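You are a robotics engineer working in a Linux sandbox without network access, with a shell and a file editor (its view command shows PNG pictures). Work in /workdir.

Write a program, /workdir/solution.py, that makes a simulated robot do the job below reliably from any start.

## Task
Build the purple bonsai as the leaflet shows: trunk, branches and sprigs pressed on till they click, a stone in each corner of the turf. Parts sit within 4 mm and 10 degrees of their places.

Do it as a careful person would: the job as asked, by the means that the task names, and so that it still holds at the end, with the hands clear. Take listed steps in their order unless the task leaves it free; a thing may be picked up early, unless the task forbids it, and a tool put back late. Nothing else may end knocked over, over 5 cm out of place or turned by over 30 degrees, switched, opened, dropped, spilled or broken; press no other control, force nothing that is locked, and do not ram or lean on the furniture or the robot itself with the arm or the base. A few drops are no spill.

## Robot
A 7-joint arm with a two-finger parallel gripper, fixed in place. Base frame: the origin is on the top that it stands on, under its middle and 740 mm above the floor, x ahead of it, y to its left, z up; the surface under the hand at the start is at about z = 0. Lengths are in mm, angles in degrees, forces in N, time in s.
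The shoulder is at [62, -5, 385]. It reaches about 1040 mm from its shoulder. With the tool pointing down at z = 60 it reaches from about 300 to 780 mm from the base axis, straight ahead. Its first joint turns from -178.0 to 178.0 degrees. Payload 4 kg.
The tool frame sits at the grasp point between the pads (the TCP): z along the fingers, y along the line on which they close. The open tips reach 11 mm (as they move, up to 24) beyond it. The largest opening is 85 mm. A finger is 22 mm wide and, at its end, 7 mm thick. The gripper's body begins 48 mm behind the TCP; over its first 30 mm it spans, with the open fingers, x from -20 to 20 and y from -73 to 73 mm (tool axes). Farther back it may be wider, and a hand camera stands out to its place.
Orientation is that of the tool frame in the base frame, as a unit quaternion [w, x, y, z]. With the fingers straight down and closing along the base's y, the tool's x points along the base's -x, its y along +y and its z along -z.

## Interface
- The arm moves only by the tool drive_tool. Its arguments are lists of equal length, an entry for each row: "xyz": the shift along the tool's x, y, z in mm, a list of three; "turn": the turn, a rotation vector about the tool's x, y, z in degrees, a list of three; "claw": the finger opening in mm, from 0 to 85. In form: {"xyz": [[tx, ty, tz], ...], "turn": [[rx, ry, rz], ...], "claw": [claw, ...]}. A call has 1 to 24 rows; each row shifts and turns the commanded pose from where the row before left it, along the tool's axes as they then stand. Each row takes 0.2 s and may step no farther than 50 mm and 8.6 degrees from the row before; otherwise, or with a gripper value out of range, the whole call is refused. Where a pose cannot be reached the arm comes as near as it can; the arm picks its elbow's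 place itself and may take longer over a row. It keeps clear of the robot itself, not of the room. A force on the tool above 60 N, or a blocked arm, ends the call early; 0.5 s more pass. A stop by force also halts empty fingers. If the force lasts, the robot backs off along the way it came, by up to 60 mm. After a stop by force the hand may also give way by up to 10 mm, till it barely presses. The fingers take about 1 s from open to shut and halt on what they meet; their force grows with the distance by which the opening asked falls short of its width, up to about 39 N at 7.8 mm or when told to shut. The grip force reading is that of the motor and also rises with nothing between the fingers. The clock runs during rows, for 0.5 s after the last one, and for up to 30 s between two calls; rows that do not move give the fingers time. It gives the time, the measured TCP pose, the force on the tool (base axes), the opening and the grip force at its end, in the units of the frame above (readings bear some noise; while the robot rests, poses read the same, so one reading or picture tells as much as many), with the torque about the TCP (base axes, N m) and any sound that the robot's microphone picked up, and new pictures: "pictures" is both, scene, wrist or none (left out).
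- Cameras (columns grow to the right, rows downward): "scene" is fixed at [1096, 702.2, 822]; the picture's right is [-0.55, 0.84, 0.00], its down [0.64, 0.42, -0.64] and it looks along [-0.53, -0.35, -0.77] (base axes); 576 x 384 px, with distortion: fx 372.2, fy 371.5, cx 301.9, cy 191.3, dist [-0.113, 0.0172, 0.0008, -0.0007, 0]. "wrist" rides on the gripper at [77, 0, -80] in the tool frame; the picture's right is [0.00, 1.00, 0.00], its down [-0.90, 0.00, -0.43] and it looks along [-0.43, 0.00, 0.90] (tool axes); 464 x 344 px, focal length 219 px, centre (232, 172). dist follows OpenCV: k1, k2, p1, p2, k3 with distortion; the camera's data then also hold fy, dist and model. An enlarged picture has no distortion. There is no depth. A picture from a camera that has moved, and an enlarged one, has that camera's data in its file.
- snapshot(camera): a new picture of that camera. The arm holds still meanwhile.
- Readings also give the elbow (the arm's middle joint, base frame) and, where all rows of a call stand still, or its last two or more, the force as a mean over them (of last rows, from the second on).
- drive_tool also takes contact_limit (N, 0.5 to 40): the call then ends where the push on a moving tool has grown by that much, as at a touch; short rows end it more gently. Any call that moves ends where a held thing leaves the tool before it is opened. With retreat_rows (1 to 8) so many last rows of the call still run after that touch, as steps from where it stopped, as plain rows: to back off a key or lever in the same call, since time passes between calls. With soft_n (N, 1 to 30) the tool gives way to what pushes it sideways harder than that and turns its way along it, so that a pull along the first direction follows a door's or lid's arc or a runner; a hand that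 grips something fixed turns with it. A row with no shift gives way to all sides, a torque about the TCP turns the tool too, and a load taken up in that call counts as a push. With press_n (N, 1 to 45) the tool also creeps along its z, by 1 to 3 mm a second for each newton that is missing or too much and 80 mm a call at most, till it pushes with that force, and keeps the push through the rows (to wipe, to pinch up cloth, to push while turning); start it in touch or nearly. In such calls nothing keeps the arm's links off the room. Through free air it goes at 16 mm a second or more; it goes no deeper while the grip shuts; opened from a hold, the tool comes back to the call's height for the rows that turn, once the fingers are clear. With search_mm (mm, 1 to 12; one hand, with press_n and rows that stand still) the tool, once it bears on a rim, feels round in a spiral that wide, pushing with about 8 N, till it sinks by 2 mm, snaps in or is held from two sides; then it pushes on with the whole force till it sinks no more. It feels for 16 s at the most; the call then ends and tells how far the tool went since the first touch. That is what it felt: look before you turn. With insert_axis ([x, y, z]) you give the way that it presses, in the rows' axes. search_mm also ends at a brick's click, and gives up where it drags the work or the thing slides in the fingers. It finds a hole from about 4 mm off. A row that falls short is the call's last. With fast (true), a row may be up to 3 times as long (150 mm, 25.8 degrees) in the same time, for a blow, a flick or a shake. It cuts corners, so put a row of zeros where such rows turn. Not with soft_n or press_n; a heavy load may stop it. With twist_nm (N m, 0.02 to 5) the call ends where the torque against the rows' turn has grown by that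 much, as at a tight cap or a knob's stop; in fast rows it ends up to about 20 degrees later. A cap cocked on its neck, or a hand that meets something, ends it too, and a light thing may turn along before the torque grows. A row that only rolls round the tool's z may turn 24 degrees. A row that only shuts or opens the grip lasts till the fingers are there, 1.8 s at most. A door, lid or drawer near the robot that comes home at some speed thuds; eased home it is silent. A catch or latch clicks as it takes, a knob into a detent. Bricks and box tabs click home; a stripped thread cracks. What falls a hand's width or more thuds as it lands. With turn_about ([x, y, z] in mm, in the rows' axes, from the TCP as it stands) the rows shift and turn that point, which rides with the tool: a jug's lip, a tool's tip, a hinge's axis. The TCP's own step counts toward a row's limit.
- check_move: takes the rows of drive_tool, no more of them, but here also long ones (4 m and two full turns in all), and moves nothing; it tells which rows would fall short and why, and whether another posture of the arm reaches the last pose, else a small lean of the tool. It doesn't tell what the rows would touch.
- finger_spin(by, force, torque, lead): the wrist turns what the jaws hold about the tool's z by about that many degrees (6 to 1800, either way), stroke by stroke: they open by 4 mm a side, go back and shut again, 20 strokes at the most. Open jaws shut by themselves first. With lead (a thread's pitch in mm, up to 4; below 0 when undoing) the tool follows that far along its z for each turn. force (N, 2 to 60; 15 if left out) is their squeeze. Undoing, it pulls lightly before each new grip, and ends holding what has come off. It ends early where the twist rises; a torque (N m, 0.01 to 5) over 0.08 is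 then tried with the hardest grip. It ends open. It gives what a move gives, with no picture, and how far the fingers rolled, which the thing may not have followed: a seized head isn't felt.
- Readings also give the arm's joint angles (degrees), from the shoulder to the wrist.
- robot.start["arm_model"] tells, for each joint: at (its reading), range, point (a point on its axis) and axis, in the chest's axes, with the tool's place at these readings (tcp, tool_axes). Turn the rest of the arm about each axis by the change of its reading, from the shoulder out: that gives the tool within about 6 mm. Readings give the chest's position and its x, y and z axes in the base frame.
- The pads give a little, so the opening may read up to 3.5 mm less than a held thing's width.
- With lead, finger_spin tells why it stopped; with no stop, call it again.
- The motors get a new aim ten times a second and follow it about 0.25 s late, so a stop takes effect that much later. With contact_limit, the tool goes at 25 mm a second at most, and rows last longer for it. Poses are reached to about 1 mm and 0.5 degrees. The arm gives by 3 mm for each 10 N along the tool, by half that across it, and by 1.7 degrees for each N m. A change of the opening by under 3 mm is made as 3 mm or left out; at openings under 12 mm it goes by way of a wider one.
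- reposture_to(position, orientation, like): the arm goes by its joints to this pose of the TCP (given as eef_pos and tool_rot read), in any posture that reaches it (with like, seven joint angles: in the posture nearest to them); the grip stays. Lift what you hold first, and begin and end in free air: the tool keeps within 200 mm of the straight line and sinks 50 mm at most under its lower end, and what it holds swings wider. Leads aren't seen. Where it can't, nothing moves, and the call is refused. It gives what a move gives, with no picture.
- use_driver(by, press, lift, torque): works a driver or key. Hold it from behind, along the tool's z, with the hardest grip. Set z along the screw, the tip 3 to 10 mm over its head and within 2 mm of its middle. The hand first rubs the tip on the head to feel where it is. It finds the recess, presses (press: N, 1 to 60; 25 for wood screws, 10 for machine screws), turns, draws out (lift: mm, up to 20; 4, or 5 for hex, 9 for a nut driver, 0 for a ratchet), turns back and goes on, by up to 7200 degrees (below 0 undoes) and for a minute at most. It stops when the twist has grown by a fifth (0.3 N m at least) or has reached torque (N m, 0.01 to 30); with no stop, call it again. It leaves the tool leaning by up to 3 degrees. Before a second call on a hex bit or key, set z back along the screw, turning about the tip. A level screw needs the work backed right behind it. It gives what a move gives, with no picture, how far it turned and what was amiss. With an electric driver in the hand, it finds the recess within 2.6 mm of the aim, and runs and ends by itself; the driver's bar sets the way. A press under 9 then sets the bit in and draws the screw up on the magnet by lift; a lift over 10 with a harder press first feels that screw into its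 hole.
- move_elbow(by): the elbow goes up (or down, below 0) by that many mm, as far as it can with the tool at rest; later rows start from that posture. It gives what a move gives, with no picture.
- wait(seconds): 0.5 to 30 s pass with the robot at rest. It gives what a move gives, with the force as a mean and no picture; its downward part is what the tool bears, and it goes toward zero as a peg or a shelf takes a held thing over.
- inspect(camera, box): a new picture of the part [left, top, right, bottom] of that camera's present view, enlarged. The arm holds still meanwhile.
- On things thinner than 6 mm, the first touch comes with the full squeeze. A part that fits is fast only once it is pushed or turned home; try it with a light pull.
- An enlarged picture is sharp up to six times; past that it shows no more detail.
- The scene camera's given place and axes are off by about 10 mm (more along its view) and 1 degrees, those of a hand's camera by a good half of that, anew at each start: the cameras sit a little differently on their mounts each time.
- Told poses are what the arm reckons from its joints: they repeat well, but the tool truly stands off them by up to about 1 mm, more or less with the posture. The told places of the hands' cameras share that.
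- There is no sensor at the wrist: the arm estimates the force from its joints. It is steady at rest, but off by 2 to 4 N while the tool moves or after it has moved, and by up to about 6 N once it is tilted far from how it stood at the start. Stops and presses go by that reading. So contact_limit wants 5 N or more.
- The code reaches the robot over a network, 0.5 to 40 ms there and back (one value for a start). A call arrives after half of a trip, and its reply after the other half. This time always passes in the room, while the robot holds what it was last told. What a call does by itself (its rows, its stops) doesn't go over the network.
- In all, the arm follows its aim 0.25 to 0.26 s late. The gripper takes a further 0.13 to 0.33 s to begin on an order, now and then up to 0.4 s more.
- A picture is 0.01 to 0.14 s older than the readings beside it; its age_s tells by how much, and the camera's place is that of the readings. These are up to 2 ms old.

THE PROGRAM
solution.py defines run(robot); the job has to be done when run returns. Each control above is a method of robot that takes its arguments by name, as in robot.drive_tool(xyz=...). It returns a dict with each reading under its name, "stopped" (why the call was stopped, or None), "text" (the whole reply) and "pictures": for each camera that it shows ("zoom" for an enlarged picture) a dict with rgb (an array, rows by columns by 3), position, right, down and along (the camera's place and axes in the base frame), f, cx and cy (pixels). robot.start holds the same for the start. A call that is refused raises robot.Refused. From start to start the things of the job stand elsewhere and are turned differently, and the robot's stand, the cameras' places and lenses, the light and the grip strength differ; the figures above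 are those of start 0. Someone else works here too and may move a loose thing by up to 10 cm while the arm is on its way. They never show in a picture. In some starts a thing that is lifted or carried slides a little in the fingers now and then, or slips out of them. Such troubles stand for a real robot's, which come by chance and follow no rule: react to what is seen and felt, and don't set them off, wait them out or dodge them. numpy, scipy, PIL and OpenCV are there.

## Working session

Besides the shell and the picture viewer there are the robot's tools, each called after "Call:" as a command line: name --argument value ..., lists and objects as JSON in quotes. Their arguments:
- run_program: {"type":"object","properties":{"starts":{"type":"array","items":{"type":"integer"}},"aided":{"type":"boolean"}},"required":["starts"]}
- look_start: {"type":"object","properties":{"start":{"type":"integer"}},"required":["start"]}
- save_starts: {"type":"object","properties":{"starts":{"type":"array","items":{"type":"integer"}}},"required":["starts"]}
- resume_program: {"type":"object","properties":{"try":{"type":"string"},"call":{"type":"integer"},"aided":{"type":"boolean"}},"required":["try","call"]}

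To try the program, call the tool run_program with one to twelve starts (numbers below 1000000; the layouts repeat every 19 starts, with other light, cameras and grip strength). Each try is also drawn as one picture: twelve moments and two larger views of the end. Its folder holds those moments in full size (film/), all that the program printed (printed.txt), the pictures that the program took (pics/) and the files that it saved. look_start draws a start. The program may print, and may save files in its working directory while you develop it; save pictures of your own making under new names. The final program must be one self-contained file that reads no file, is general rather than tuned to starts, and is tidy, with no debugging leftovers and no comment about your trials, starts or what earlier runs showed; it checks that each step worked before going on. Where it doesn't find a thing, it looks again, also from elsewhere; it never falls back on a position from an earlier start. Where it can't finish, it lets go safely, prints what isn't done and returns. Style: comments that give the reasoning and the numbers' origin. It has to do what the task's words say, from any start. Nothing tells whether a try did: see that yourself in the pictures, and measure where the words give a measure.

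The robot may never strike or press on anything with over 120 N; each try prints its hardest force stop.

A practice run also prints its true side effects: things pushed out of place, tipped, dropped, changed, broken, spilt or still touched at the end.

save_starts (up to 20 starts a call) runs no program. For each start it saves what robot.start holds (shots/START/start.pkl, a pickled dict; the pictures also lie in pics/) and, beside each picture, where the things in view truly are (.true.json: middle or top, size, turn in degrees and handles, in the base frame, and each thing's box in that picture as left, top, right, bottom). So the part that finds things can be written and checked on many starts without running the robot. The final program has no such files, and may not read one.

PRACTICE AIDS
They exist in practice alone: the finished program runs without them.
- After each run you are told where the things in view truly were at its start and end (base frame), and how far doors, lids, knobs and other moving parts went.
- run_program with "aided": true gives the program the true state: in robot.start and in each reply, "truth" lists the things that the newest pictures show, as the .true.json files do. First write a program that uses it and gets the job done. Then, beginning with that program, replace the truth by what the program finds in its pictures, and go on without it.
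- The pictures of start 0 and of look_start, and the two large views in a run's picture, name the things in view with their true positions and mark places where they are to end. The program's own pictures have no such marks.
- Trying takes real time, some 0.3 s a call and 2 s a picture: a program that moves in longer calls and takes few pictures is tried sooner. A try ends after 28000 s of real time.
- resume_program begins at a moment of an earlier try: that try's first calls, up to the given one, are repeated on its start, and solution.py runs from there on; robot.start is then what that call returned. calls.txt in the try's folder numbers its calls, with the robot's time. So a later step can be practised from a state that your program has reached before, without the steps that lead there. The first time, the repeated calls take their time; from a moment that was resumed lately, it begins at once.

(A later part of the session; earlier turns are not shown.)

```bash
cd /workdir && cat src/50_plan.py src/60_arm.py src/70_find.py
```

```text
# ---------------------------------------------------------------- keeping clear and planning

class Trouble(Exception):
    """A step did not work as planned."""


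def faces(corners):
    """The planes (outward normal, offset) of a convex block."""
    return np.unique(ConvexHull(corners).equations.round(4), axis=0).astype(np.float32)


# The robot's own stand, measured in pictures: the plate, the foot under it, the pole and the arm's column.
STAND_BLOCKS = [faces(block((-97, 123), (-135, 220), (50, 104))), faces(drum(0, 0, -10, 60, 115, count=8)),
                faces(drum(-55, 175, 100, 1500, 45, count=8))]
STAND_BALLS = loop_balls([(-89, -127, 96), (115, -127, 96), (115, 212, 96), (-89, 212, 96)], 8, 16)
COLUMN = faces(drum(60, 0, 100, 440, 62, count=8))


class Obstacles:
    """What the robot has to keep clear of: convex blocks and balls. Gaps are told up to FAR."""

    FAR = 40.0

    def __init__(self, blocks, balls):
        self.blocks, self.balls = blocks, np.vstack(balls)
        self.tree = cKDTree(self.balls[:, :3])

    def block_gap(self, points, radii=0.0, blocks=None):
        """The least gap of each group of balls (groups x balls x 3) to the blocks."""
        points = points.astype(np.float32)
        gaps = np.full(len(points), self.FAR)
        middle = points.mean(1)
        size = norm(points - middle[:, None]).max(1) + np.max(radii)
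        for planes in blocks or self.blocks + [COLUMN]:
            near = (middle @ planes[:, :3].T + planes[:, 3]).max(1) < size + self.FAR
            outside = np.full(points[near].shape[:2], -np.inf, np.float32)
            for plane in planes:
                np.maximum(outside, points[near] @ plane[:3] + plane[3], outside)
            gaps[near] = np.minimum(gaps[near], (outside - radii).min(1))
        return gaps

    def ball_gap(self, points, radii):
        distance, nearest = self.tree.query(points, 3, distance_upper_bound=self.FAR + np.max(radii) + 10)
        return np.minimum(((distance - np.r_[self.balls[:, 3], 0][nearest]).min(-1) - radii).min(1), self.FAR)

    def hand_gap(self, tools, opening, most=FAR):
        near = self.balls[cKDTree(tools[:, :3, 3] - 110 * tools[:, :3, 2]).query(self.balls[:, :3])[0] < 170 + most]
        return np.minimum(self.block_gap(apply(tools, hand_corners(opening))), gap_to_balls(tools, opening, near, most=most))

    def load_gap(self, tools, load):
        points = apply(tools, load[:, :3])
        return np.minimum(self.block_gap(points, load[:, 3]), self.ball_gap(points, load[:, 3]))

    def arm_gap(self, kin, q):
        """The links, about 95 mm thick, as rows of balls."""
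        tools, points, _ = kin.chain(q)
        shoulder, elbow, wrist, flange = points[:, 1], points[:, 3], points[:, 5], tools[:, :3, 3] - 255 * tools[:, :3, 2]
        upper = shoulder[:, None] + np.linspace(0.4, 1, 5)[:, None] * (elbow - shoulder)[:, None]
        fore = np.concatenate([elbow[:, None] + np.linspace(0.15, 1, 6)[:, None] * (wrist - elbow)[:, None], flange[:, None]], 1)
        return np.minimum.reduce([self.block_gap(upper, 55, self.blocks), self.block_gap(fore, 52), self.ball_gap(fore, 52)])


JOINT_WEIGHT = np.array([1.0, 1.0, 0.6, 0.8, 0.5, 0.6, 0.25])  # about how far each joint swings the hand
SWIVELS = (0, -25, 25, -55, 55)


def short_of(value, wish):
    """0 where a value is as good as wished, rising to 1 as it falls to nothing."""
    return np.clip(1 - value / wish, 0, None)


def best_postures(kin, obstacles, stations, near):
    """For tool poses that follow each other on short straight ways (stations x ways x 4 x 4): the cost of each way
    (inf where the arm cannot go it) and the best posture at its first station."""
    q = np.stack([kin.postures(station, SWIVELS) for station in stations])
    slack = kin.slack(q).min(0)
    fine = (slack > 3) & (np.abs(q - q[0]).max((0, 3)) < 50)
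    cost = np.full(fine.shape, np.inf)
    if fine.any():
        ways = q[:, fine]
        gap_left = np.min([obstacles.arm_gap(kin, postures) for postures in ways[:2]], 0)
        # A straight wrist or elbow makes small moves of the tool into large ones of the joints.
        bent = short_of(np.abs(ways[..., 5]).min(0), 25) + short_of(ways[..., 3].min(0), 25)
        cost[fine] = np.where(gap_left > 4, 2 * short_of(slack[fine], 15) + 2 * short_of(gap_left, 30) + 2 * bent
                              + np.abs(ways[0] - near) @ JOINT_WEIGHT / 300, np.inf)
    cost += np.tile(np.abs(SWIVELS), 2) / 120
    best = cost.argmin(1)
    rows = np.arange(len(best))
    return cost[rows, best], q[0, rows, best]


BACK_OFF, LIFT = 70.0, 40.0  # the open hand comes and goes along its fingers; the full hand goes up and down


def rate_grips(kin, obstacles, tools, widths, spare, near):
    """The cost of taking or leaving a thing with the hand at each of these poses, and the postures there."""
    clear = np.full(len(tools), 8.0)
    for width in np.unique(widths):
        for back, up, opening in ([(0, 0, width), (0, 0, width + spare)] + [(b, 0, width + spare) for b in (20, 45, BACK_OFF)]
                                  + [(0, u, width) for u in (15, LIFT)]):
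            rows = np.nonzero((widths == width) & (clear > 1.2))[0]
            moved = shifted(tools[rows] @ pose([0, 0, -back]), up * UP)
            over_table = apply(moved, hand_corners(opening))[..., 2].min(1, initial=99) > 1.2
            clear[rows[~over_table]] = 0
            if over_table.any():
                rows = rows[over_table]
                clear[rows] = np.minimum(clear[rows], obstacles.hand_gap(moved[over_table], opening, 8) - 0.04 * (back + up))
    cost, q = np.full(len(tools), np.inf), np.zeros((len(tools), 7))
    rows = clear > 1.2
    if rows.any():
        at = tools[rows]
        cost[rows], q[rows] = best_postures(kin, obstacles, [at, at @ pose([0, 0, -BACK_OFF]), shifted(at, LIFT * UP)], near)
    return cost + 4 * short_of(clear, 7) ** 2, q


def find_route(kin, obstacles, start, goal, opening, load=None, allowed=None):
    """Postures to go through, joint by joint, or None. Tries the shortest ways through a cloud of raised postures
    and checks only those. `allowed` says where the tool may be."""

    def gaps(q):
        tools = kin.forward(q)
        found = np.minimum(obstacles.hand_gap(tools, opening, 25), obstacles.arm_gap(kin, q))
        found = found if load is None else np.minimum(found, obstacles.load_gap(tools, load))
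        return (found if allowed is None else np.where(allowed(tools[:, :3, 3]), found, -1)), tools[:, :3, 3]

    end_gaps, ends = gaps(np.array([start, goal]))

    def free(q):
        """20 mm to spare, except near an end that is itself closer than that to something."""
        found, places = gaps(q)
        return found > np.minimum(20, (end_gaps - 1.5 + 0.12 * norm(places[:, None] - ends)).min(1))

    def way_is_free(a, b):
        steps = int(np.abs(b - a) @ JOINT_WEIGHT / 1.8) + 3
        return free(np.linspace(a, b, steps)).all()

    if way_is_free(start, goal):
        return [goal]
    random = np.random.default_rng(0)
    for count, scatter in ((50, 10), (200, 30)):
        share = np.r_[np.zeros(count // 4), np.ones(count // 4), random.random(count // 2)]
        cloud = start + share[:, None] * (goal - start)
        cloud += random.normal(0, scatter, cloud.shape) * (0.15 + 4 * share * (1 - share))[:, None]
        tools = kin.forward(cloud) @ pose(np.outer(random.uniform(0, 80, len(cloud)), -UP))
        cloud = kin.refine(shifted(tools, np.outer(random.uniform(0, 10 * scatter + 130, len(cloud)), UP)), cloud, 4)[0]
        nodes = np.vstack([start, goal, cloud[free(cloud) & (kin.slack(cloud) > 4)]])
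        length = norm((nodes[:, None] - nodes) * JOINT_WEIGHT) + 12
        length[0, 1] = length[1, 0] = 0  # no link
        known = set()
        for _ in range(3 * count):
            before = dijkstra(length, indices=1, return_predecessors=True)[1]
            if before[0] < 0:
                break
            route = [0]
            while route[-1] != 1:
                route.append(before[route[-1]])
            for a, b in zip(route, route[1:]):
                if (a, b) not in known and not way_is_free(nodes[a], nodes[b]):
                    length[a, b] = length[b, a] = 0
                    break
                known.add((a, b))
            else:
                return list(nodes[route[1:]])
    return None


# ---------------------------------------------------------------- driving the arm

class Arm:
    """The robot's controls, with what has to be remembered between calls."""

    def __init__(self, robot):
        self.robot, self.reading = robot, robot.start
        self.kin = Kinematics(robot.start)
        self.aim = self.tool  # rows count from the commanded pose, not from the measured one
        self.claw = 85.0
        self.mount = NOMINAL_MOUNT
        self.scene = View(robot.start["pictures"]["scene"], robot_body(self.kin, self.joints, self.opening))
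        self.wrist = robot.start["pictures"]["wrist"]
        self.settled, self.scene_is_calibrated = True, False

    @property
    def tool(self):
        w, x, y, z = self.reading["tool_rot"]
        return pose(self.reading["eef_pos"], Rotation.from_quat([x, y, z, w]).as_matrix())

    @property
    def joints(self):
        return np.array(self.reading["joint angles"], float)

    @property
    def opening(self):
        return float(self.reading["grip_width"])

    def call(self, control, **arguments):
        try:
            self.reading = getattr(self.robot, control)(**arguments)
        except self.robot.Refused as refusal:
            raise Trouble(f"{control} was refused: {refusal}") from None
        self.settled = False
        log(control, {k: v for k, v in arguments.items() if k not in ("xyz", "turn", "claw", "like", "orientation", "position")}, "->", brief(self.reading))  # DEV
        return self.reading["stopped"]

    def drive(self, poses, **options):
        """Rows through these poses. Returns why the call was stopped, or None."""
        steps = inv(np.array([self.aim, *poses[:-1]])) @ np.array(poses)
        stopped = self.call("drive_tool", xyz=steps[:, :3, 3].tolist(), turn=rotvec(steps[:, :3, :3]).tolist(),
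                            claw=[self.claw] * len(poses), **options)
        self.aim = self.tool if stopped or "press_n" in options or gap(self.tool, poses[-1])[0] > 6 else poses[-1]
        return stopped

    def line(self, target, step=25.0, **options):
        """Straight to a pose, ending with a still row in which the arm catches up."""
        distance, angle = gap(self.aim, target)
        count = int(np.clip(np.ceil(max(distance / step, angle / 6)), 1, 23))
        return self.drive([between(self.aim, target, k / count) for k in range(1, count + 1)] + [target], **options)

    def glide(self, target, step=25.0):
        """A straight move that should meet nothing."""
        stopped = self.line(target, step)
        if stopped or gap(self.tool, target)[0] > 6:
            raise Trouble(f"a straight move fell short ({stopped})")
        self.settled = True

    def grip(self, opening):
        opening = float(np.clip(opening, 0, 85))
        if opening != self.claw:
            self.claw = opening
            self.drive([self.aim])

    def rest(self):
        if not self.settled:
            self.call("wait", seconds=0.5)
            self.settled = True

    def follow(self, route):
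        """Goes through postures, in hops short enough for the robot to take them joint by joint as planned."""
        for goal in route:
            start = self.joints
            hops = int(max(np.abs(goal - start) @ JOINT_WEIGHT / 110, np.abs(goal - start).max() / 120)) + 1
            for share in np.arange(1, hops + 1) / hops:
                self.hop(start + share * (goal - start))

    def hop(self, q, splits=2):
        target = self.kin.forward(q)
        x, y, z, w = Rotation.from_matrix(target[:3, :3]).as_quat().tolist()
        try:
            stopped = self.call("reposture_to", position=target[:3, 3].tolist(), orientation=[w, x, y, z], like=q.tolist())
        except Trouble:
            if splits == 0:
                raise
            self.hop((self.joints + q) / 2, splits - 1)
            return self.hop(q, splits - 1)
        log("   dq", (self.joints - q).round())  # DEV
        self.aim = self.tool if stopped else target
        if stopped:
            raise Trouble(f"the arm was stopped on its way ({stopped})")

    def camera(self):
        """The hand camera as it stands, without a new picture."""
        return View(self.wrist, hand_body(self.opening), self.tool, self.mount)

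    def look(self, at=None, radius=None, camera="wrist"):
        """A new picture: the whole view, or enlarged to show a ball of this radius round a point."""
        self.rest()
        whole = self.camera() if camera == "wrist" else self.scene
        if at is None or not whole.shows(at):
            reply = self.robot.snapshot(camera=camera)
        else:
            middle, depth = whole.project(at)
            share = np.clip(2 * radius * whole.focal[1] / depth / whole.size[1], 1 / 6, 1)
            corner = np.clip(middle - share * whole.size / 2, 0, (1 - share) * whole.size)
            reply = self.robot.inspect(camera=camera, box=[*corner.tolist(), *(corner + share * whole.size).tolist()])
        picture = reply["pictures"].get("zoom") or reply["pictures"][camera]
        DEV["truth"] = reply.get("truth")  # DEV
        if camera == "wrist":
            view = View(picture, hand_body(self.opening), self.tool, self.mount)
        else:
            view = View(picture, robot_body(self.kin, self.joints, self.opening))
            view.pose = self.scene.pose
        keep(view, picture, self)  # DEV
        return view


# ---------------------------------------------------------------- finding things
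# A thing is first found by probes, points that should (weight > 0) or should not show a colour; then its outline is fitted.

def probe_score(poses, probes, views):
    return sum(weight * view.probe(colour, apply(poses, points)).mean(-1) for view in views for colour, points, weight in probes)


def climb(poses, rate, play, pivot=np.zeros(3), seeds=8, rounds=7, tries=50):
    """Betters the best of these poses by ever smaller random steps. Returns poses and scores, the best first."""
    random = np.random.default_rng(0)
    scores = np.concatenate([rate(poses[k:k + 4000]) for k in range(0, len(poses), 4000)])
    poses = poses[np.argsort(-scores)[:seeds]]
    for k in range(rounds):
        six = random.normal(size=(len(poses), tries, 6)) * play * 0.7 ** k
        six[:, 0] = 0
        turns = rot(six[..., 3:].reshape(-1, 3)).reshape(len(poses), tries, 3, 3) @ poses[:, None, :3, :3]
        tried = pose(apply(poses, pivot)[:, None] + six[..., :3] - turns @ pivot, turns)
        scores = rate(tried.reshape(-1, 4, 4)).reshape(len(poses), tries)
        poses, scores = tried[np.arange(len(poses)), scores.argmax(1)], scores.max(1)
    order = np.argsort(-scores)
    return poses[order], scores[order]


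def distinct(poses, count, mm, degrees):
    """The first few poses that differ from each other."""
    kept = []
    for T in poses:
        if len(kept) < count and all(np.any(np.greater(gap(T, other), (mm, degrees))) for other in kept):
            kept.append(T)
    return kept


def level_poses(places, turn_step):
    """Upright poses at each of these places, turned every way."""
    turns = axis_turns(UP, np.arange(0, 360, turn_step))
    return pose(np.reshape(places, (-1, 1, 3)), turns).reshape(-1, 4, 4)


def around(place, reach, step):
    ticks = np.arange(-reach, reach + 1, step)
    return place + block(ticks, ticks, [0])


def sheet(across, up):
    """Points on the leaflet, which leans back by 30 degrees. Its origin is the middle of its lower edge; it faces -y."""
    return block(across, [0], up) @ np.array([EX, EY, heading(90, 60)])


def edge_probes(points, outward, steps):
    """Wood on the inside of an edge, and none outside it."""
    return [("wood", np.vstack([points + side * step * np.asarray(outward) for step in steps]), -0.5 * side) for side in (-1, 1)]


# The leaflet is 421 x 306 mm and stands about 460 mm behind the table's front edge, nearly square to it.
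LEAFLET_PROBES = [("white", sheet(np.linspace(-196, 196, 9), np.linspace(16, 294, 7)), 1.0),
                  ("white", np.vstack([sheet((-226, 226), np.linspace(0, 306, 7)), sheet(np.linspace(-210, 210, 9), (-12, 322))]), -0.7),
                  *edge_probes(block(np.linspace(-450, 450, 13), [-460], [0]), -EY, (25, 45, 70))]
# The table is 1280 x 700 mm. Its origin is the middle of its front edge; the robot stands at its +x end.
TABLE_HALF, TABLE_DEPTH = 640.0, 700.0
TABLE_PROBES = [*edge_probes(block(np.linspace(-600, 600, 25), [0], [0]), -EY, (4, 10, 20, 40)),
                *edge_probes(block([TABLE_HALF], np.linspace(30, 250, 6), [0]), EX, (8, 20, 50, 100)),
                *edge_probes(block([-TABLE_HALF], np.linspace(30, 600, 12), [0]), -EX, (8, 20, 50, 100))]
PLANTER_PROBES = [("green", block(np.linspace(-88, 88, 8), (-42, -26, 26, 42), [60]), 1.0),
                  ("white", np.vstack([block(np.linspace(-100, 100, 9), (-65.5, 65.5), [RIM]), block((-110.5, 110.5), (-40, 0, 40), [RIM])]), 1.0),
                  ("green", rounded(125, 80, 20, RIM), -0.5)]
DISC_PROBES = [("green", block((-25, -21, -17), (-6, 0, 6), [64.6]), -1.0), ("green", block((17, 21, 25), (-6, 0, 6), [62]), 1.0)]


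def find_planter(views):
    """Near one of the largest green patches. Its two ends are not told apart yet."""
    places = [place * [1, 1, 0] for view in views for place in view.on_level(view.blobs("green", 60)[0][:4], 60)
              if 200 < norm(place[:2]) < 1000]
    if not places:
        return None
    poses, scores = climb(level_poses([around(place, 30, 15) for place in places], 12),
                          lambda T: probe_score(T, PLANTER_PROBES, views), np.array([10, 10, 0, 0, 0, 6]), seeds=16, rounds=9)
    return poses[0] if scores[0] > 1.2 else None


def find_leaflet(views, planter):
    """It stands within 400 mm of the planter and faces it."""
    poses = level_poses(around(planter[:3, 3] * [1, 1, 0], 400, 40), 8)
    seen_from_it = apply(inv(poses), planter[:3, 3])
    poses = poses[(seen_from_it[:, 1] < -60) & (seen_from_it[:, 1] > -460)]
    poses, scores = climb(poses, lambda T: probe_score(T, LEAFLET_PROBES, views), np.array([25, 25, 0, 0, 0, 4]), seeds=16, rounds=9)
    return poses[0] if scores[0] > 0.8 else None


def find_table(views, leaflet):
    poses = leaflet @ pose(block(np.arange(-300, 301, 30), np.arange(-500, -420, 15), [0]))
    return climb(poses, lambda T: probe_score(T, TABLE_PROBES, views), np.array([20, 20, 0, 0, 0, 4]), rounds=9)[0][0]


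def calibrate_scene(view, planter):
    """The scene camera's true pose: first by the planter's coarse place in its picture, then by its outline."""
    seen = climb(planter @ pose(around(np.zeros(3), 60, 15)), lambda T: probe_score(T, PLANTER_PROBES, [view]),
                 np.array([10, 10, 0, 0, 0, 2]))[0][0]
    view.pose, view.play = shifted(view.pose, (planter - seen)[:3, 3]), np.array([15, 15, 15, 1, 1, 1])
    body = Body(PLANTER.shape, planter)
    fit([body], [view], (12, 8, 5, 3, 2, 1.2, 0.8))
    log("scene match", body.match)  # DEV
    return view.fitted if body.match > 0.4 else None
```

```bash
cd /workdir && cat src/72_find_parts.py src/80_bench.py
```

```text
def pallor_step(view, inner, outer, full):
    """How much paler the outer points look than the inner ones, from -1 to 1."""
    seen = (view.probe("open", inner) > 0.99) & (view.probe("open", outer) > 0.99)
    return np.clip((view.probe("pallor", outer) - view.probe("pallor", inner)) / full, -1, 1) * seen


def find_board(kind, views, places):
    """A board is told from the table by its slightly warmer colour. Its stripes mimic edges, so the steel pegs decide."""
    a, b = kind.core[-1, :2]
    ticks = np.linspace(-0.9, 0.9, 10)
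    edge = np.vstack([block((-a, a), b * ticks, [BOARD_TOP]), block(a * ticks, (-b, b), [BOARD_TOP])])
    outward = np.where(np.abs(edge) >= [a, b, 99], np.sign(edge), 0)
    pegs = np.array(kind.pins)

    def steps(T, inner, outer, full):
        inner, outer = apply(T, inner), apply(T, outer)
        return np.array([pallor_step(view, inner, outer, full) * (np.abs(view.probe("pallor", outer) - 0.62) < 0.3)
                         * (view.probe("pallor", inner) > 0.3) * (view.probe("lilac", inner) < 0) for view in views])

    def rate(T, widths, peg_weight):
        score = np.mean([steps(T, edge - w * outward, edge + w * outward, 0.06).mean((0, 2)) for w in widths], 0)
        if peg_weight:
            spots = np.minimum(*(np.abs(steps(T, pegs, pegs + side * EY, 0.12)) for side in (-14, 14)))
            score += peg_weight * spots.mean((0, 2))
        return score

    poses = level_poses(places, 10)
    poses = climb(poses[poses[:, 1, 0] >= 0], lambda T: rate(T, (8, 18, 35), 0), np.array([10, 10, 0, 0, 0, 4]), seeds=40, rounds=4, tries=30)[0]
    turns = axis_turns(UP, np.add.outer((0, 180), np.arange(-6, 7, 2)).ravel())
    near = pose(block(np.arange(-40, 41, 4), np.arange(-8, 9, 4), [0])[:, None], turns).reshape(-1, 4, 4)
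    poses = np.vstack([T @ near for T in distinct(poses, 3, 25, 7)])
    poses, scores = climb(poses, lambda T: rate(T, (3, 8), 1), np.array([3, 3, 0, 0, 0, 1]), seeds=20, rounds=5, tries=30)
    log(kind.name, poses[0, :2, 3], "score %.2f" % scores[0])  # DEV
    return Part(kind, poses[0]) if scores[0] > 0.2 else None


def pick_peaks(points, votes, views, radius, need):
    """The points that most views vote for (views x points). Each one that is taken explains the votes along its rays."""
    peaks = []
    while True:
        total = np.where((votes > 0.4).sum(0) >= need, votes.sum(0), -np.inf)
        if not len(total) or total.max() < 0.6 * need:
            return peaks
        peak = points[total.argmax()]
        peaks.append(peak)
        for row, view in zip(votes, views):
            behind = norm(np.cross(points - peak, unit(peak - view.pose[:3, 3]))) < radius
            row[behind] = np.minimum(row[behind], 0)
        votes[:, norm(points - peak) < 1.2 * radius] = -1


def facing(view, points, radius, count):
    """Round each point, a ring that faces the camera."""
    axes = frame_zy(points - view.pose[:3, 3], view.pose[:3, 1])
    return points[:, None] + ring([0, 0, 0], radius, count) @ np.swapaxes(axes, 1, 2)


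def open_mean(view, values, points):
    """The mean over those points that are not hidden; it fades if most of them are."""
    return values.sum(-1) / np.maximum(view.probe("open", points).sum(-1), 0.55 * points.shape[-2])


def crown_votes(view, points):
    inner, outer = np.concatenate([facing(view, points, 8, 4), facing(view, points, 18, 12)], 1), facing(view, points, 29, 12)
    return open_mean(view, view.probe("lilac", inner), inner) - 0.5 * np.maximum(view.probe("purple", outer), 0).mean(-1)


STEM_PROBES = np.vstack([ring([0, 0, z], 3, 4) for z in (3, 8, 13)])


def find_sprigs(views, places):
    """Crowns first (lying, propped up or standing), then the way each stem points."""
    points = (places[:, None] + np.outer((21, 32, 43), UP)).reshape(-1, 3)
    points = points[sum(view.probe("lilac", points) > 0 for view in views) >= min(2, len(views))]
    votes = np.array([crown_votes(view, points) for view in views]).reshape(len(views), -1)
    return [pose_sprig(views, crown) for crown in pick_peaks(points, votes, views, 27, min(2, len(views)))]


def pose_sprig(views, crown):
    def rate(T):
        stem = apply(T, STEM_PROBES)
        score = -0.3 * np.maximum(4 - stem[..., 2].min(-1), 0) - 0.3 * np.maximum(16 - apply(T, CROWN)[:, 2], 0)
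        for view in views:
            beyond = view.probe("stem", apply(T, ring([0, 0, -7], 3, 4))).mean(-1)
            score += 2 * crown_votes(view, apply(T, CROWN)) + (view.probe("lilac", stem) + view.probe("stem", stem)).mean(-1) - 0.3 * beyond
        return score

    axes = frame_zy(np.vstack([heading(np.arange(0, 360, 10), e) for e in (-35, 0, 35)] + [UP, -UP]), unit([0.31, 0.83, 0.47]))
    poses = climb(pose(crown - axes @ CROWN, axes), rate, np.array([3, 3, 4, 10, 10, 10]), CROWN, seeds=6, tries=40)[0]
    return Part(SPRIG, poses[0], (2, 2, 2, 6, 6, 6))


def stone_votes(view, points):
    inner, outer = facing(view, points, 6.5, 10), facing(view, points, 23, 10)
    return np.minimum(-open_mean(view, pallor_step(view, inner, outer, 0.1), outer), open_mean(view, view.probe("white", inner), inner))


def find_stones(views, places):
    points = places + 10 * UP
    points = points[sum(view.probe("white", points) > 0 for view in views) >= min(2, len(views))]
    votes = np.array([stone_votes(view, points) for view in views]).reshape(len(views), -1)
    return [pose_stone(views, middle - 10 * UP) for middle in pick_peaks(points, votes, views, 20, min(2, len(views)))]


def pose_stone(views, foot, turn_step=60):
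    stones = [Part(STONE, T, (4, 4, 1, 0.5, 0.5, 25)) for T in level_poses(foot, turn_step)]
    for stone in stones:
        fit([stone], views, (5, 3, 2, 1))
    return max(stones, key=lambda stone: stone.match)


@lru_cache(None)
def probes_of(kind):
    """Rows of colour, points, weight, and the leeway in mm that a collar's far side calls for."""
    black = np.vstack([limb[::2, :3] for limb in kind.shape.limbs] + [[0, 0, 16], [0, 0, 22]])
    return [("black", black, 2.0, 0), ("green", np.array(kind.pins) + 6 * UP, 0.35 * len(kind.pins), 2),
            *((colour, np.array([middle], float), 0.5, 12) for colour, middle in kind.collars.items())]


def black_score(kind, poses, views, leeway):
    """A collar that is not seen may just be hidden by the part itself, so that counts little against a pose."""
    score = 0
    for colour, points, weight, more in probes_of(kind):
        points = apply(poses, points)
        for view in views:
            score += weight * np.maximum(view.probe(colour, points, leeway + more), -0.3 if colour in kind.collars else -1).mean(-1)
    return score / len(views)


def find_spots(views, colour, allowed):
    """Places where the views agree on a small patch of this colour; collars may show in one view only."""
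    spots = [(view, view.blobs(colour)[0][:40]) for view in views]
    points = np.vstack([view.on_level(pixels, z) for view, pixels in spots for z in range(4, 110, 5)])
    points = points[allowed(points)]
    points = points[np.all([view.probe("black", points, 40) + view.probe("open", points) > -0.2 for view in views], 0)]
    votes = np.array([np.maximum(view.probe(colour, points, 8), -0.1) for view in views]).reshape(len(views), -1)
    return pick_peaks(points, votes, views, 12, min(2 if colour == "green" else 1, len(views)))[:14 if colour == "green" else 3]


ANY_TURN = Rotation.random(2000, random_state=0).as_matrix()


def black_candidates(kind, views, spots):
    """Hangs the part by its pins and collars on the spots of their colours, turned every way, and fits the best poses."""

    def rate(T, leeway):
        lowest = (apply(T, kind.balls[::5, :3])[..., 2] - kind.balls[::5, 3]).min(-1)  # it lies on the table or a board
        return black_score(kind, T, views, leeway) - 0.04 * np.maximum(np.abs(lowest - 7) - 7 - leeway / 2, 0)

    hooks = [("green", pin + 6 * UP) for pin in kind.pins] + list(kind.collars.items())
    poses = [pose(place - ANY_TURN @ hook, ANY_TURN) for colour, hook in hooks for place in spots[colour]]
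    if not poses:
        return []
    poses = np.vstack(poses)
    feet = apply(poses, np.array([[0, 0, 10], *kind.pins]))
    poses = poses[(feet[..., 2].min(-1) > -8) & (feet[..., 2].min(-1) < 50)]
    poses = climb(poses, lambda T: rate(T, 20), np.array([4, 4, 4, 8, 8, 8]), kind.middle, seeds=100, rounds=4, tries=25)[0]
    poses = climb(poses, lambda T: rate(T, 5), np.array([3, 3, 3, 4, 4, 4]), kind.middle, seeds=40, rounds=6, tries=30)[0]
    parts = [Part(kind, T) for T in distinct(poses, 4, 15, 15)]
    for part in parts:
        fit([part], views, (5, 4, 3, 2, 1.2, 0.8))
        part.rank = part.match + 0.3 * rate(part.pose[None], 5)[0]
    log(kind.name, [(round(p.rank, 2), round(p.match, 2), p.middle.round()) for p in parts])  # DEV
    return [part for part in parts if part.match > 0.38]


def find_black_parts(kinds, views, allowed):
    """The branches are much alike, so each place goes to the kind that fits it best."""
    spots = {colour: find_spots(views, colour, allowed) for colour in {"green"}.union(*(kind.collars for kind in kinds))}
    found = []
    for part in sorted((part for kind in kinds for part in black_candidates(kind, views, spots)), key=lambda p: -p.rank):
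        if all(other.kind is not part.kind and not overlap(part, other) for other in found):
            found.append(part)
    return found


def overlap(a, b):
    return (cKDTree(a.balls[:, :3]).query(b.balls[:, :3])[0] < 7).mean() > 0.15


def presence(part, views):
    """From -1 to 1, how well the views show a part where it is thought to be."""
    if part.kind in (SPRIG, STONE):
        votes, middle = (crown_votes, CROWN) if part.kind is SPRIG else (stone_votes, STONE.middle)
        return np.mean([votes(view, apply(part.pose, middle)[None])[0] for view in views])
    points = apply(part.pose, probes_of(part.kind)[0][1])
    return np.mean([open_mean(view, view.probe("black", points, 6), points) for view in views])


def sharpen(part, views):
    """Betters a pose that is right within a few mm."""
    if part.kind is STONE:
        best = pose_stone(views, part.pose[:3, 3], 45)
        turned = abs(wrap(azimuth_of(best.pose[:3, 0]) - azimuth_of(part.pose[:3, 0])))
        part.pose, part.match = (part.pose if turned > 20 and part.match else best.pose), best.match
    else:
        fit([part], views, (3, 2, 1.2, 0.8))


def find_in_hand(held, view, opening):
    """The pads centre a part, but it may roll between them or slide."""
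    if held.kind is SPRIG:
        held.shape = sprig_shape(min(opening / 40, 1))
        held.pose = pose(held.pose[:3, 3], frame_zy(held.pose[:3, 2], EY))
    fit([held], [view], (5, 4, 3, 2, 1.2, 0.8, 0.6))


# ---------------------------------------------------------------- the work bench: what is where, and moving over it

BLACK_KINDS = (TRUNK, *BRANCHES.values())
LEAFLET = Shape([("white", sheet((-210.4, 210.4), (5, 306)))])
STAND_SCREEN = screen_of([block((-97, 123), (-135, 220), (50, 104)), drum(60, 0, 100, 440, 55, count=8), drum(-55, 175, 100, 600, 35, count=8)])
POT = np.vstack([rounded(117, 72, 14, RIM + 1), rounded(117, 72, 14, 56), rounded(102, 57, 14, 0)])


class Bench:
    def __init__(self, robot):
        self.arm = Arm(robot)
        self.kin = self.arm.kin
        self.planter = self.table = self.leaflet = self.held = None
        self.boards, self.loose = [], []
        self.built = []  # the steps that are done
        self.surveyed = False

    def tree(self):
        return [Part(step.kind, self.planter.pose @ step.seat) for step in self.built]

    def obstacles(self, without=None):
        """Till all things are found, the lowest 130 mm over the table count as taken, and the leaflet as larger."""
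        doubt = 3 if self.surveyed else 35
        tent = np.vstack([sheet((-212 - doubt, 212 + doubt), (0, 308 + doubt)) - doubt * EY, block((-212, 212), (0, 260), [0])])
        rims = [chain_balls([(*a, 3), (*b, 3)], 8) for a, b in ((tent[0], tent[1]), (tent[1], tent[3]), (tent[3], tent[2]))]
        walls = [[0, -1, 0, TABLE_DEPTH - 45], [-1, 0, 0, TABLE_HALF + 250]]  # the bamboo wall's rails; the side wall
        things = [thing for thing in (self.planter, *self.boards, *self.loose, *self.tree()) if thing is not without]
        blocks = [np.float32([[0, 0, 1, 0 if self.surveyed else -130]]), faces(apply(self.leaflet, tent)), *STAND_BLOCKS,
                  *(np.float32([wall] @ inv(self.table)) for wall in walls),
                  *(faces(apply(thing.pose, thing.kind.core)) for thing in things if thing.kind.core is not None)]
        return Obstacles(blocks, [STAND_BALLS, placed_balls(self.leaflet, np.vstack(rims))] + [thing.balls for thing in things])

    def over_table(self, points, margin):
        local = apply(inv(self.table), points)
        return (np.abs(local[..., 0]) < TABLE_HALF - margin) & (local[..., 1] > margin) & (local[..., 1] < TABLE_DEPTH - margin)

    def travel(self, q, tool, obstacles):
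        """To a tool pose, in a posture near q. What is carried stays over the table, in case it should slip."""
        q, miss = self.kin.refine(tool, q)
        ends = np.array([self.arm.tool[:3, 3], tool[:3, 3]])

        def allowed(places):
            return self.over_table(places, 60) | (norm((places[:, None] - ends)[..., :2]).min(1) < 70) | (self.held is None)

        load = self.held.balls if self.held else None
        route = find_route(self.kin, obstacles, self.arm.joints, q, round(self.arm.opening), load, allowed) if miss < 2 else None
        log("route", None if route is None else len(route), "miss %.1f" % miss, q.round())  # DEV
        if route is not None:
            self.arm.follow(route)
        return route is not None

    def vantage(self, target, distance, unlike=(), elevations=(88, 70, 55), rolled=False):
        """Shows the hand camera a target, from a side (or with a roll) unlike that of earlier views. The target is
        put 12 degrees above the picture's middle, away from the fingers."""
        obstacles = self.obstacles()
        sides = np.vstack([heading(np.arange(0, 360, 30.0 if e < 85 else 360), e) for e in elevations])
        sight = target + sides[:, None] * np.arange(55, distance, 12)[:, None]
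        hidden = short_of(np.minimum(obstacles.ball_gap(sight, 0), obstacles.block_gap(sight)), 20) if self.surveyed else 0 * sides[:, 0]
        axes = frame_zy(-sides, EY)[:, None] @ axis_turns(UP, np.arange(0, 360, 30.0)) @ rot([-12, 0, 0])
        cameras = pose((target + distance * sides)[:, None], axes).reshape(-1, 4, 4)
        tools = cameras @ inv(self.arm.mount)
        cost, q = best_postures(self.kin, obstacles, [tools], self.arm.joints)
        cost += 6 * np.repeat(hidden, axes.shape[1]) + np.where(obstacles.hand_gap(tools, round(self.arm.opening)) > 25, 0, np.inf)
        for view in unlike:
            cost += 5 * short_of(angle_between(cameras[:, :3, 3] - target, view.pose[:3, 3] - target), 42)
            cost += 3 * rolled * short_of(angle_between(cameras[:, :3, 0], view.pose[:3, 0]), 80)
        if not any(self.travel(q[k], tools[k], obstacles) for k in np.argsort(cost)[:6] if np.isfinite(cost[k])):
            if distance > 450:
                raise Trouble("no place to look from")
            self.vantage(target, distance + 90, unlike, elevations, rolled)

    def look_round(self, target, distance, radius, count, elevations=(88, 70, 55)):
        views = []
        for _ in range(count):
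            self.vantage(target, distance, views, elevations)
            views.append(self.arm.look(target, radius))
        return views

    def find_room(self, view):
        planter = self.planter.pose if self.planter else find_planter([view])
        leaflet = None if planter is None else find_leaflet([view], planter)
        if leaflet is not None:
            self.planter = self.planter or Part(PLANTER, planter, play=(15, 15, 0.5, 0.05, 0.05, 5))
            self.leaflet, self.table = leaflet, find_table([view], leaflet)
        return leaflet is not None

    def calibrate(self):
        """Finds the planter, and with it how the two cameras really sit. Returns the views."""
        arm = self.arm
        arm.glide(shifted(arm.aim, max(420 - arm.aim[2, 3], 20) * UP))  # the leaflet is 270 mm high
        if not self.find_room(arm.scene) and not self.find_room(arm.look(camera="scene")):
            raise Trouble("the planter and the leaflet are not to be seen")
        DEV["tag"] = "cal"  # DEV
        views = []
        for distance in (400, 300, 260, 330, 260, 400):
            middle = apply(self.planter.pose, [0, 0, 60])
            self.vantage(middle, distance, views, rolled=True)
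            views.append(arm.look(middle, 130 if distance < 400 else 220))
            if len(views) == 1 and (found := find_planter(views)) is not None:
                self.planter.pose = found
        arm.mount = fit([self.planter], views, (20, 15, 10, 6, 4, 3, 2, 1.2, 0.8, 0.6), NOMINAL_MOUNT)
        ends = self.planter.pose @ level_poses([0, 0, 0], 180)
        self.planter.pose = ends[probe_score(ends, DISC_PROBES, views).argmax()]
        arm.mount = fit([self.planter], views, mount=arm.mount)
        log("planter", self.planter.pose[:3, 3], azimuth_of(self.planter.pose[:3, 0]), "match", self.planter.match, probe_score(ends, DISC_PROBES, views), "mount", arm.mount[:3, 3])  # DEV
        if self.planter.match < 0.4:
            raise Trouble("the planter could not be measured")
        return views

    def screened(self, views, pot=True):
        """The views, knowing what stands in the way of the loose parts."""
        screens = [STAND_SCREEN, screen_of([sheet((-215, 215), (0, 312))], self.leaflet)] + pot * [screen_of([POT], self.planter.pose)]
        screens += [screen_of([corners for _, corners in part.shape.pieces(np.array([0, 0, 1e4]))], part.pose) for part in self.tree()]
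        return [view.behind(screens) for view in views]

    def survey(self, views=()):
        """Looks over both halves of the table with both cameras, and finds everything anew."""
        arm, halves = self.arm, []
        for x in (330, -370):
            DEV["tag"] = "near" if x > 0 else "far"  # DEV
            halves.append(self.look_round(apply(self.table, [x, 240, 20]), 420, 400, 3))
            DEV["tag"] = "scene"  # DEV
            close = arm.look(apply(self.planter.pose, [0, 0, 60]), 150, "scene")
            if not arm.scene_is_calibrated and (found := calibrate_scene(close, self.planter.pose)) is not None:
                arm.scene.pose, arm.scene_is_calibrated = found, True
                self.find_room(arm.scene)
            halves[-1].append(arm.look(apply(self.table, [-x, 240, 20]), 300, "scene"))
        (*near, far_scene), (*far, near_scene) = halves
        if arm.scene_is_calibrated:
            far_scene.pose = arm.scene.pose
            near, far = near + [near_scene], far + [far_scene]
        leaflet = Body(LEAFLET, self.leaflet, (10, 10, 0.1, 0.1, 0.1, 2))
        fit([leaflet], [view.behind([screen_of([POT], self.planter.pose)]) for view in [*views, *near, *far]], (15, 10, 6, 4, 3, 2))
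        log("leaflet match", leaflet.match, (leaflet.pose - self.leaflet)[:3, 3])  # DEV
        self.leaflet, self.surveyed = leaflet.pose, True
        boards = [find_board(kind, self.screened(some), apply(self.table, block(side * np.arange(100, 550, 20), np.arange(100, 450, 20), [0])))
                  for kind, some, side in zip(BOARDS, (near, far), (1, -1))]
        self.boards, self.loose = [board for board in boards if board], []
        self.take_stock([*views, *near, *far], apply(self.table, [0, 300, 0]), 800, (SPRIG, STONE, *BLACK_KINDS))

    def places(self, middle, radius):
        """A fine grid of points on the table, the boards and the turf, and which of them are in the planter."""
        places = around(middle * [1, 1, 0], radius, 7)
        on_leaflet, in_planter = apply(inv(self.leaflet), places), np.abs(apply(inv(self.planter.pose), places))
        inside = np.all(in_planter < [100, 55, 9], 1)
        free = inside | np.any(in_planter > [112, 67, 9], 1)
        free &= self.over_table(places, -12) & (norm(places - middle * [1, 1, 0]) < radius)
        free &= (np.abs(on_leaflet[:, 0]) > 212) | (on_leaflet[:, 1] < -5)
        for board in self.boards:
            places[np.all(np.abs(apply(inv(board.pose), places)) <= board.kind.core[-1], 1), 2] = BOARD_TOP
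        places[inside, 2] = TURF
        return places[free], inside[free]

    def take_stock(self, views, middle, radius, kinds):
        """Finds the loose parts of these kinds round a point. They replace those that were thought to be there."""
        places, inside = self.places(middle, radius)
        outer, inner = self.screened(views), self.screened(views, pot=False)
        found = []
        for kind, finder in ((SPRIG, find_sprigs), (STONE, find_stones)):
            if kind in kinds:
                found += finder(outer, places[~inside]) + (finder(inner, places[inside]) if self.built and inside.any() else [])
        wanted = [kind for kind in BLACK_KINDS if kind in kinds and all(step.kind is not kind for step in self.built)]
        if wanted:
            found += find_black_parts(wanted, inner if self.built else outer,
                                      lambda p: self.over_table(p, -50) & (norm((p - middle)[:, :2]) < radius + 60))
        found = [part for part in found if not any(overlap(part, other) for other in self.tree())]

        def outdated(old):
            in_sight = sum(view.probe("open", ring(old.middle, 12, 6)).min() > 0.5 for view in outer) >= 2
            return (any(new.kind is old.kind and (old.kind in BLACK_KINDS or norm(new.middle - old.middle) < 25) for new in found)
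                    or old.kind in kinds and in_sight and norm((old.middle - middle)[:2]) < radius - 25)

        self.loose = [old for old in self.loose if not outdated(old)] + found
        for part in found:
            part.views = inner if part.middle[2] > TURF else outer
        log("stock", [(p.kind.name[:5], *p.middle.round().astype(int).tolist(), round(float(angle_between(p.pose[:3, 2], UP)))) for p in found], len(self.loose))  # DEV
        return found
```

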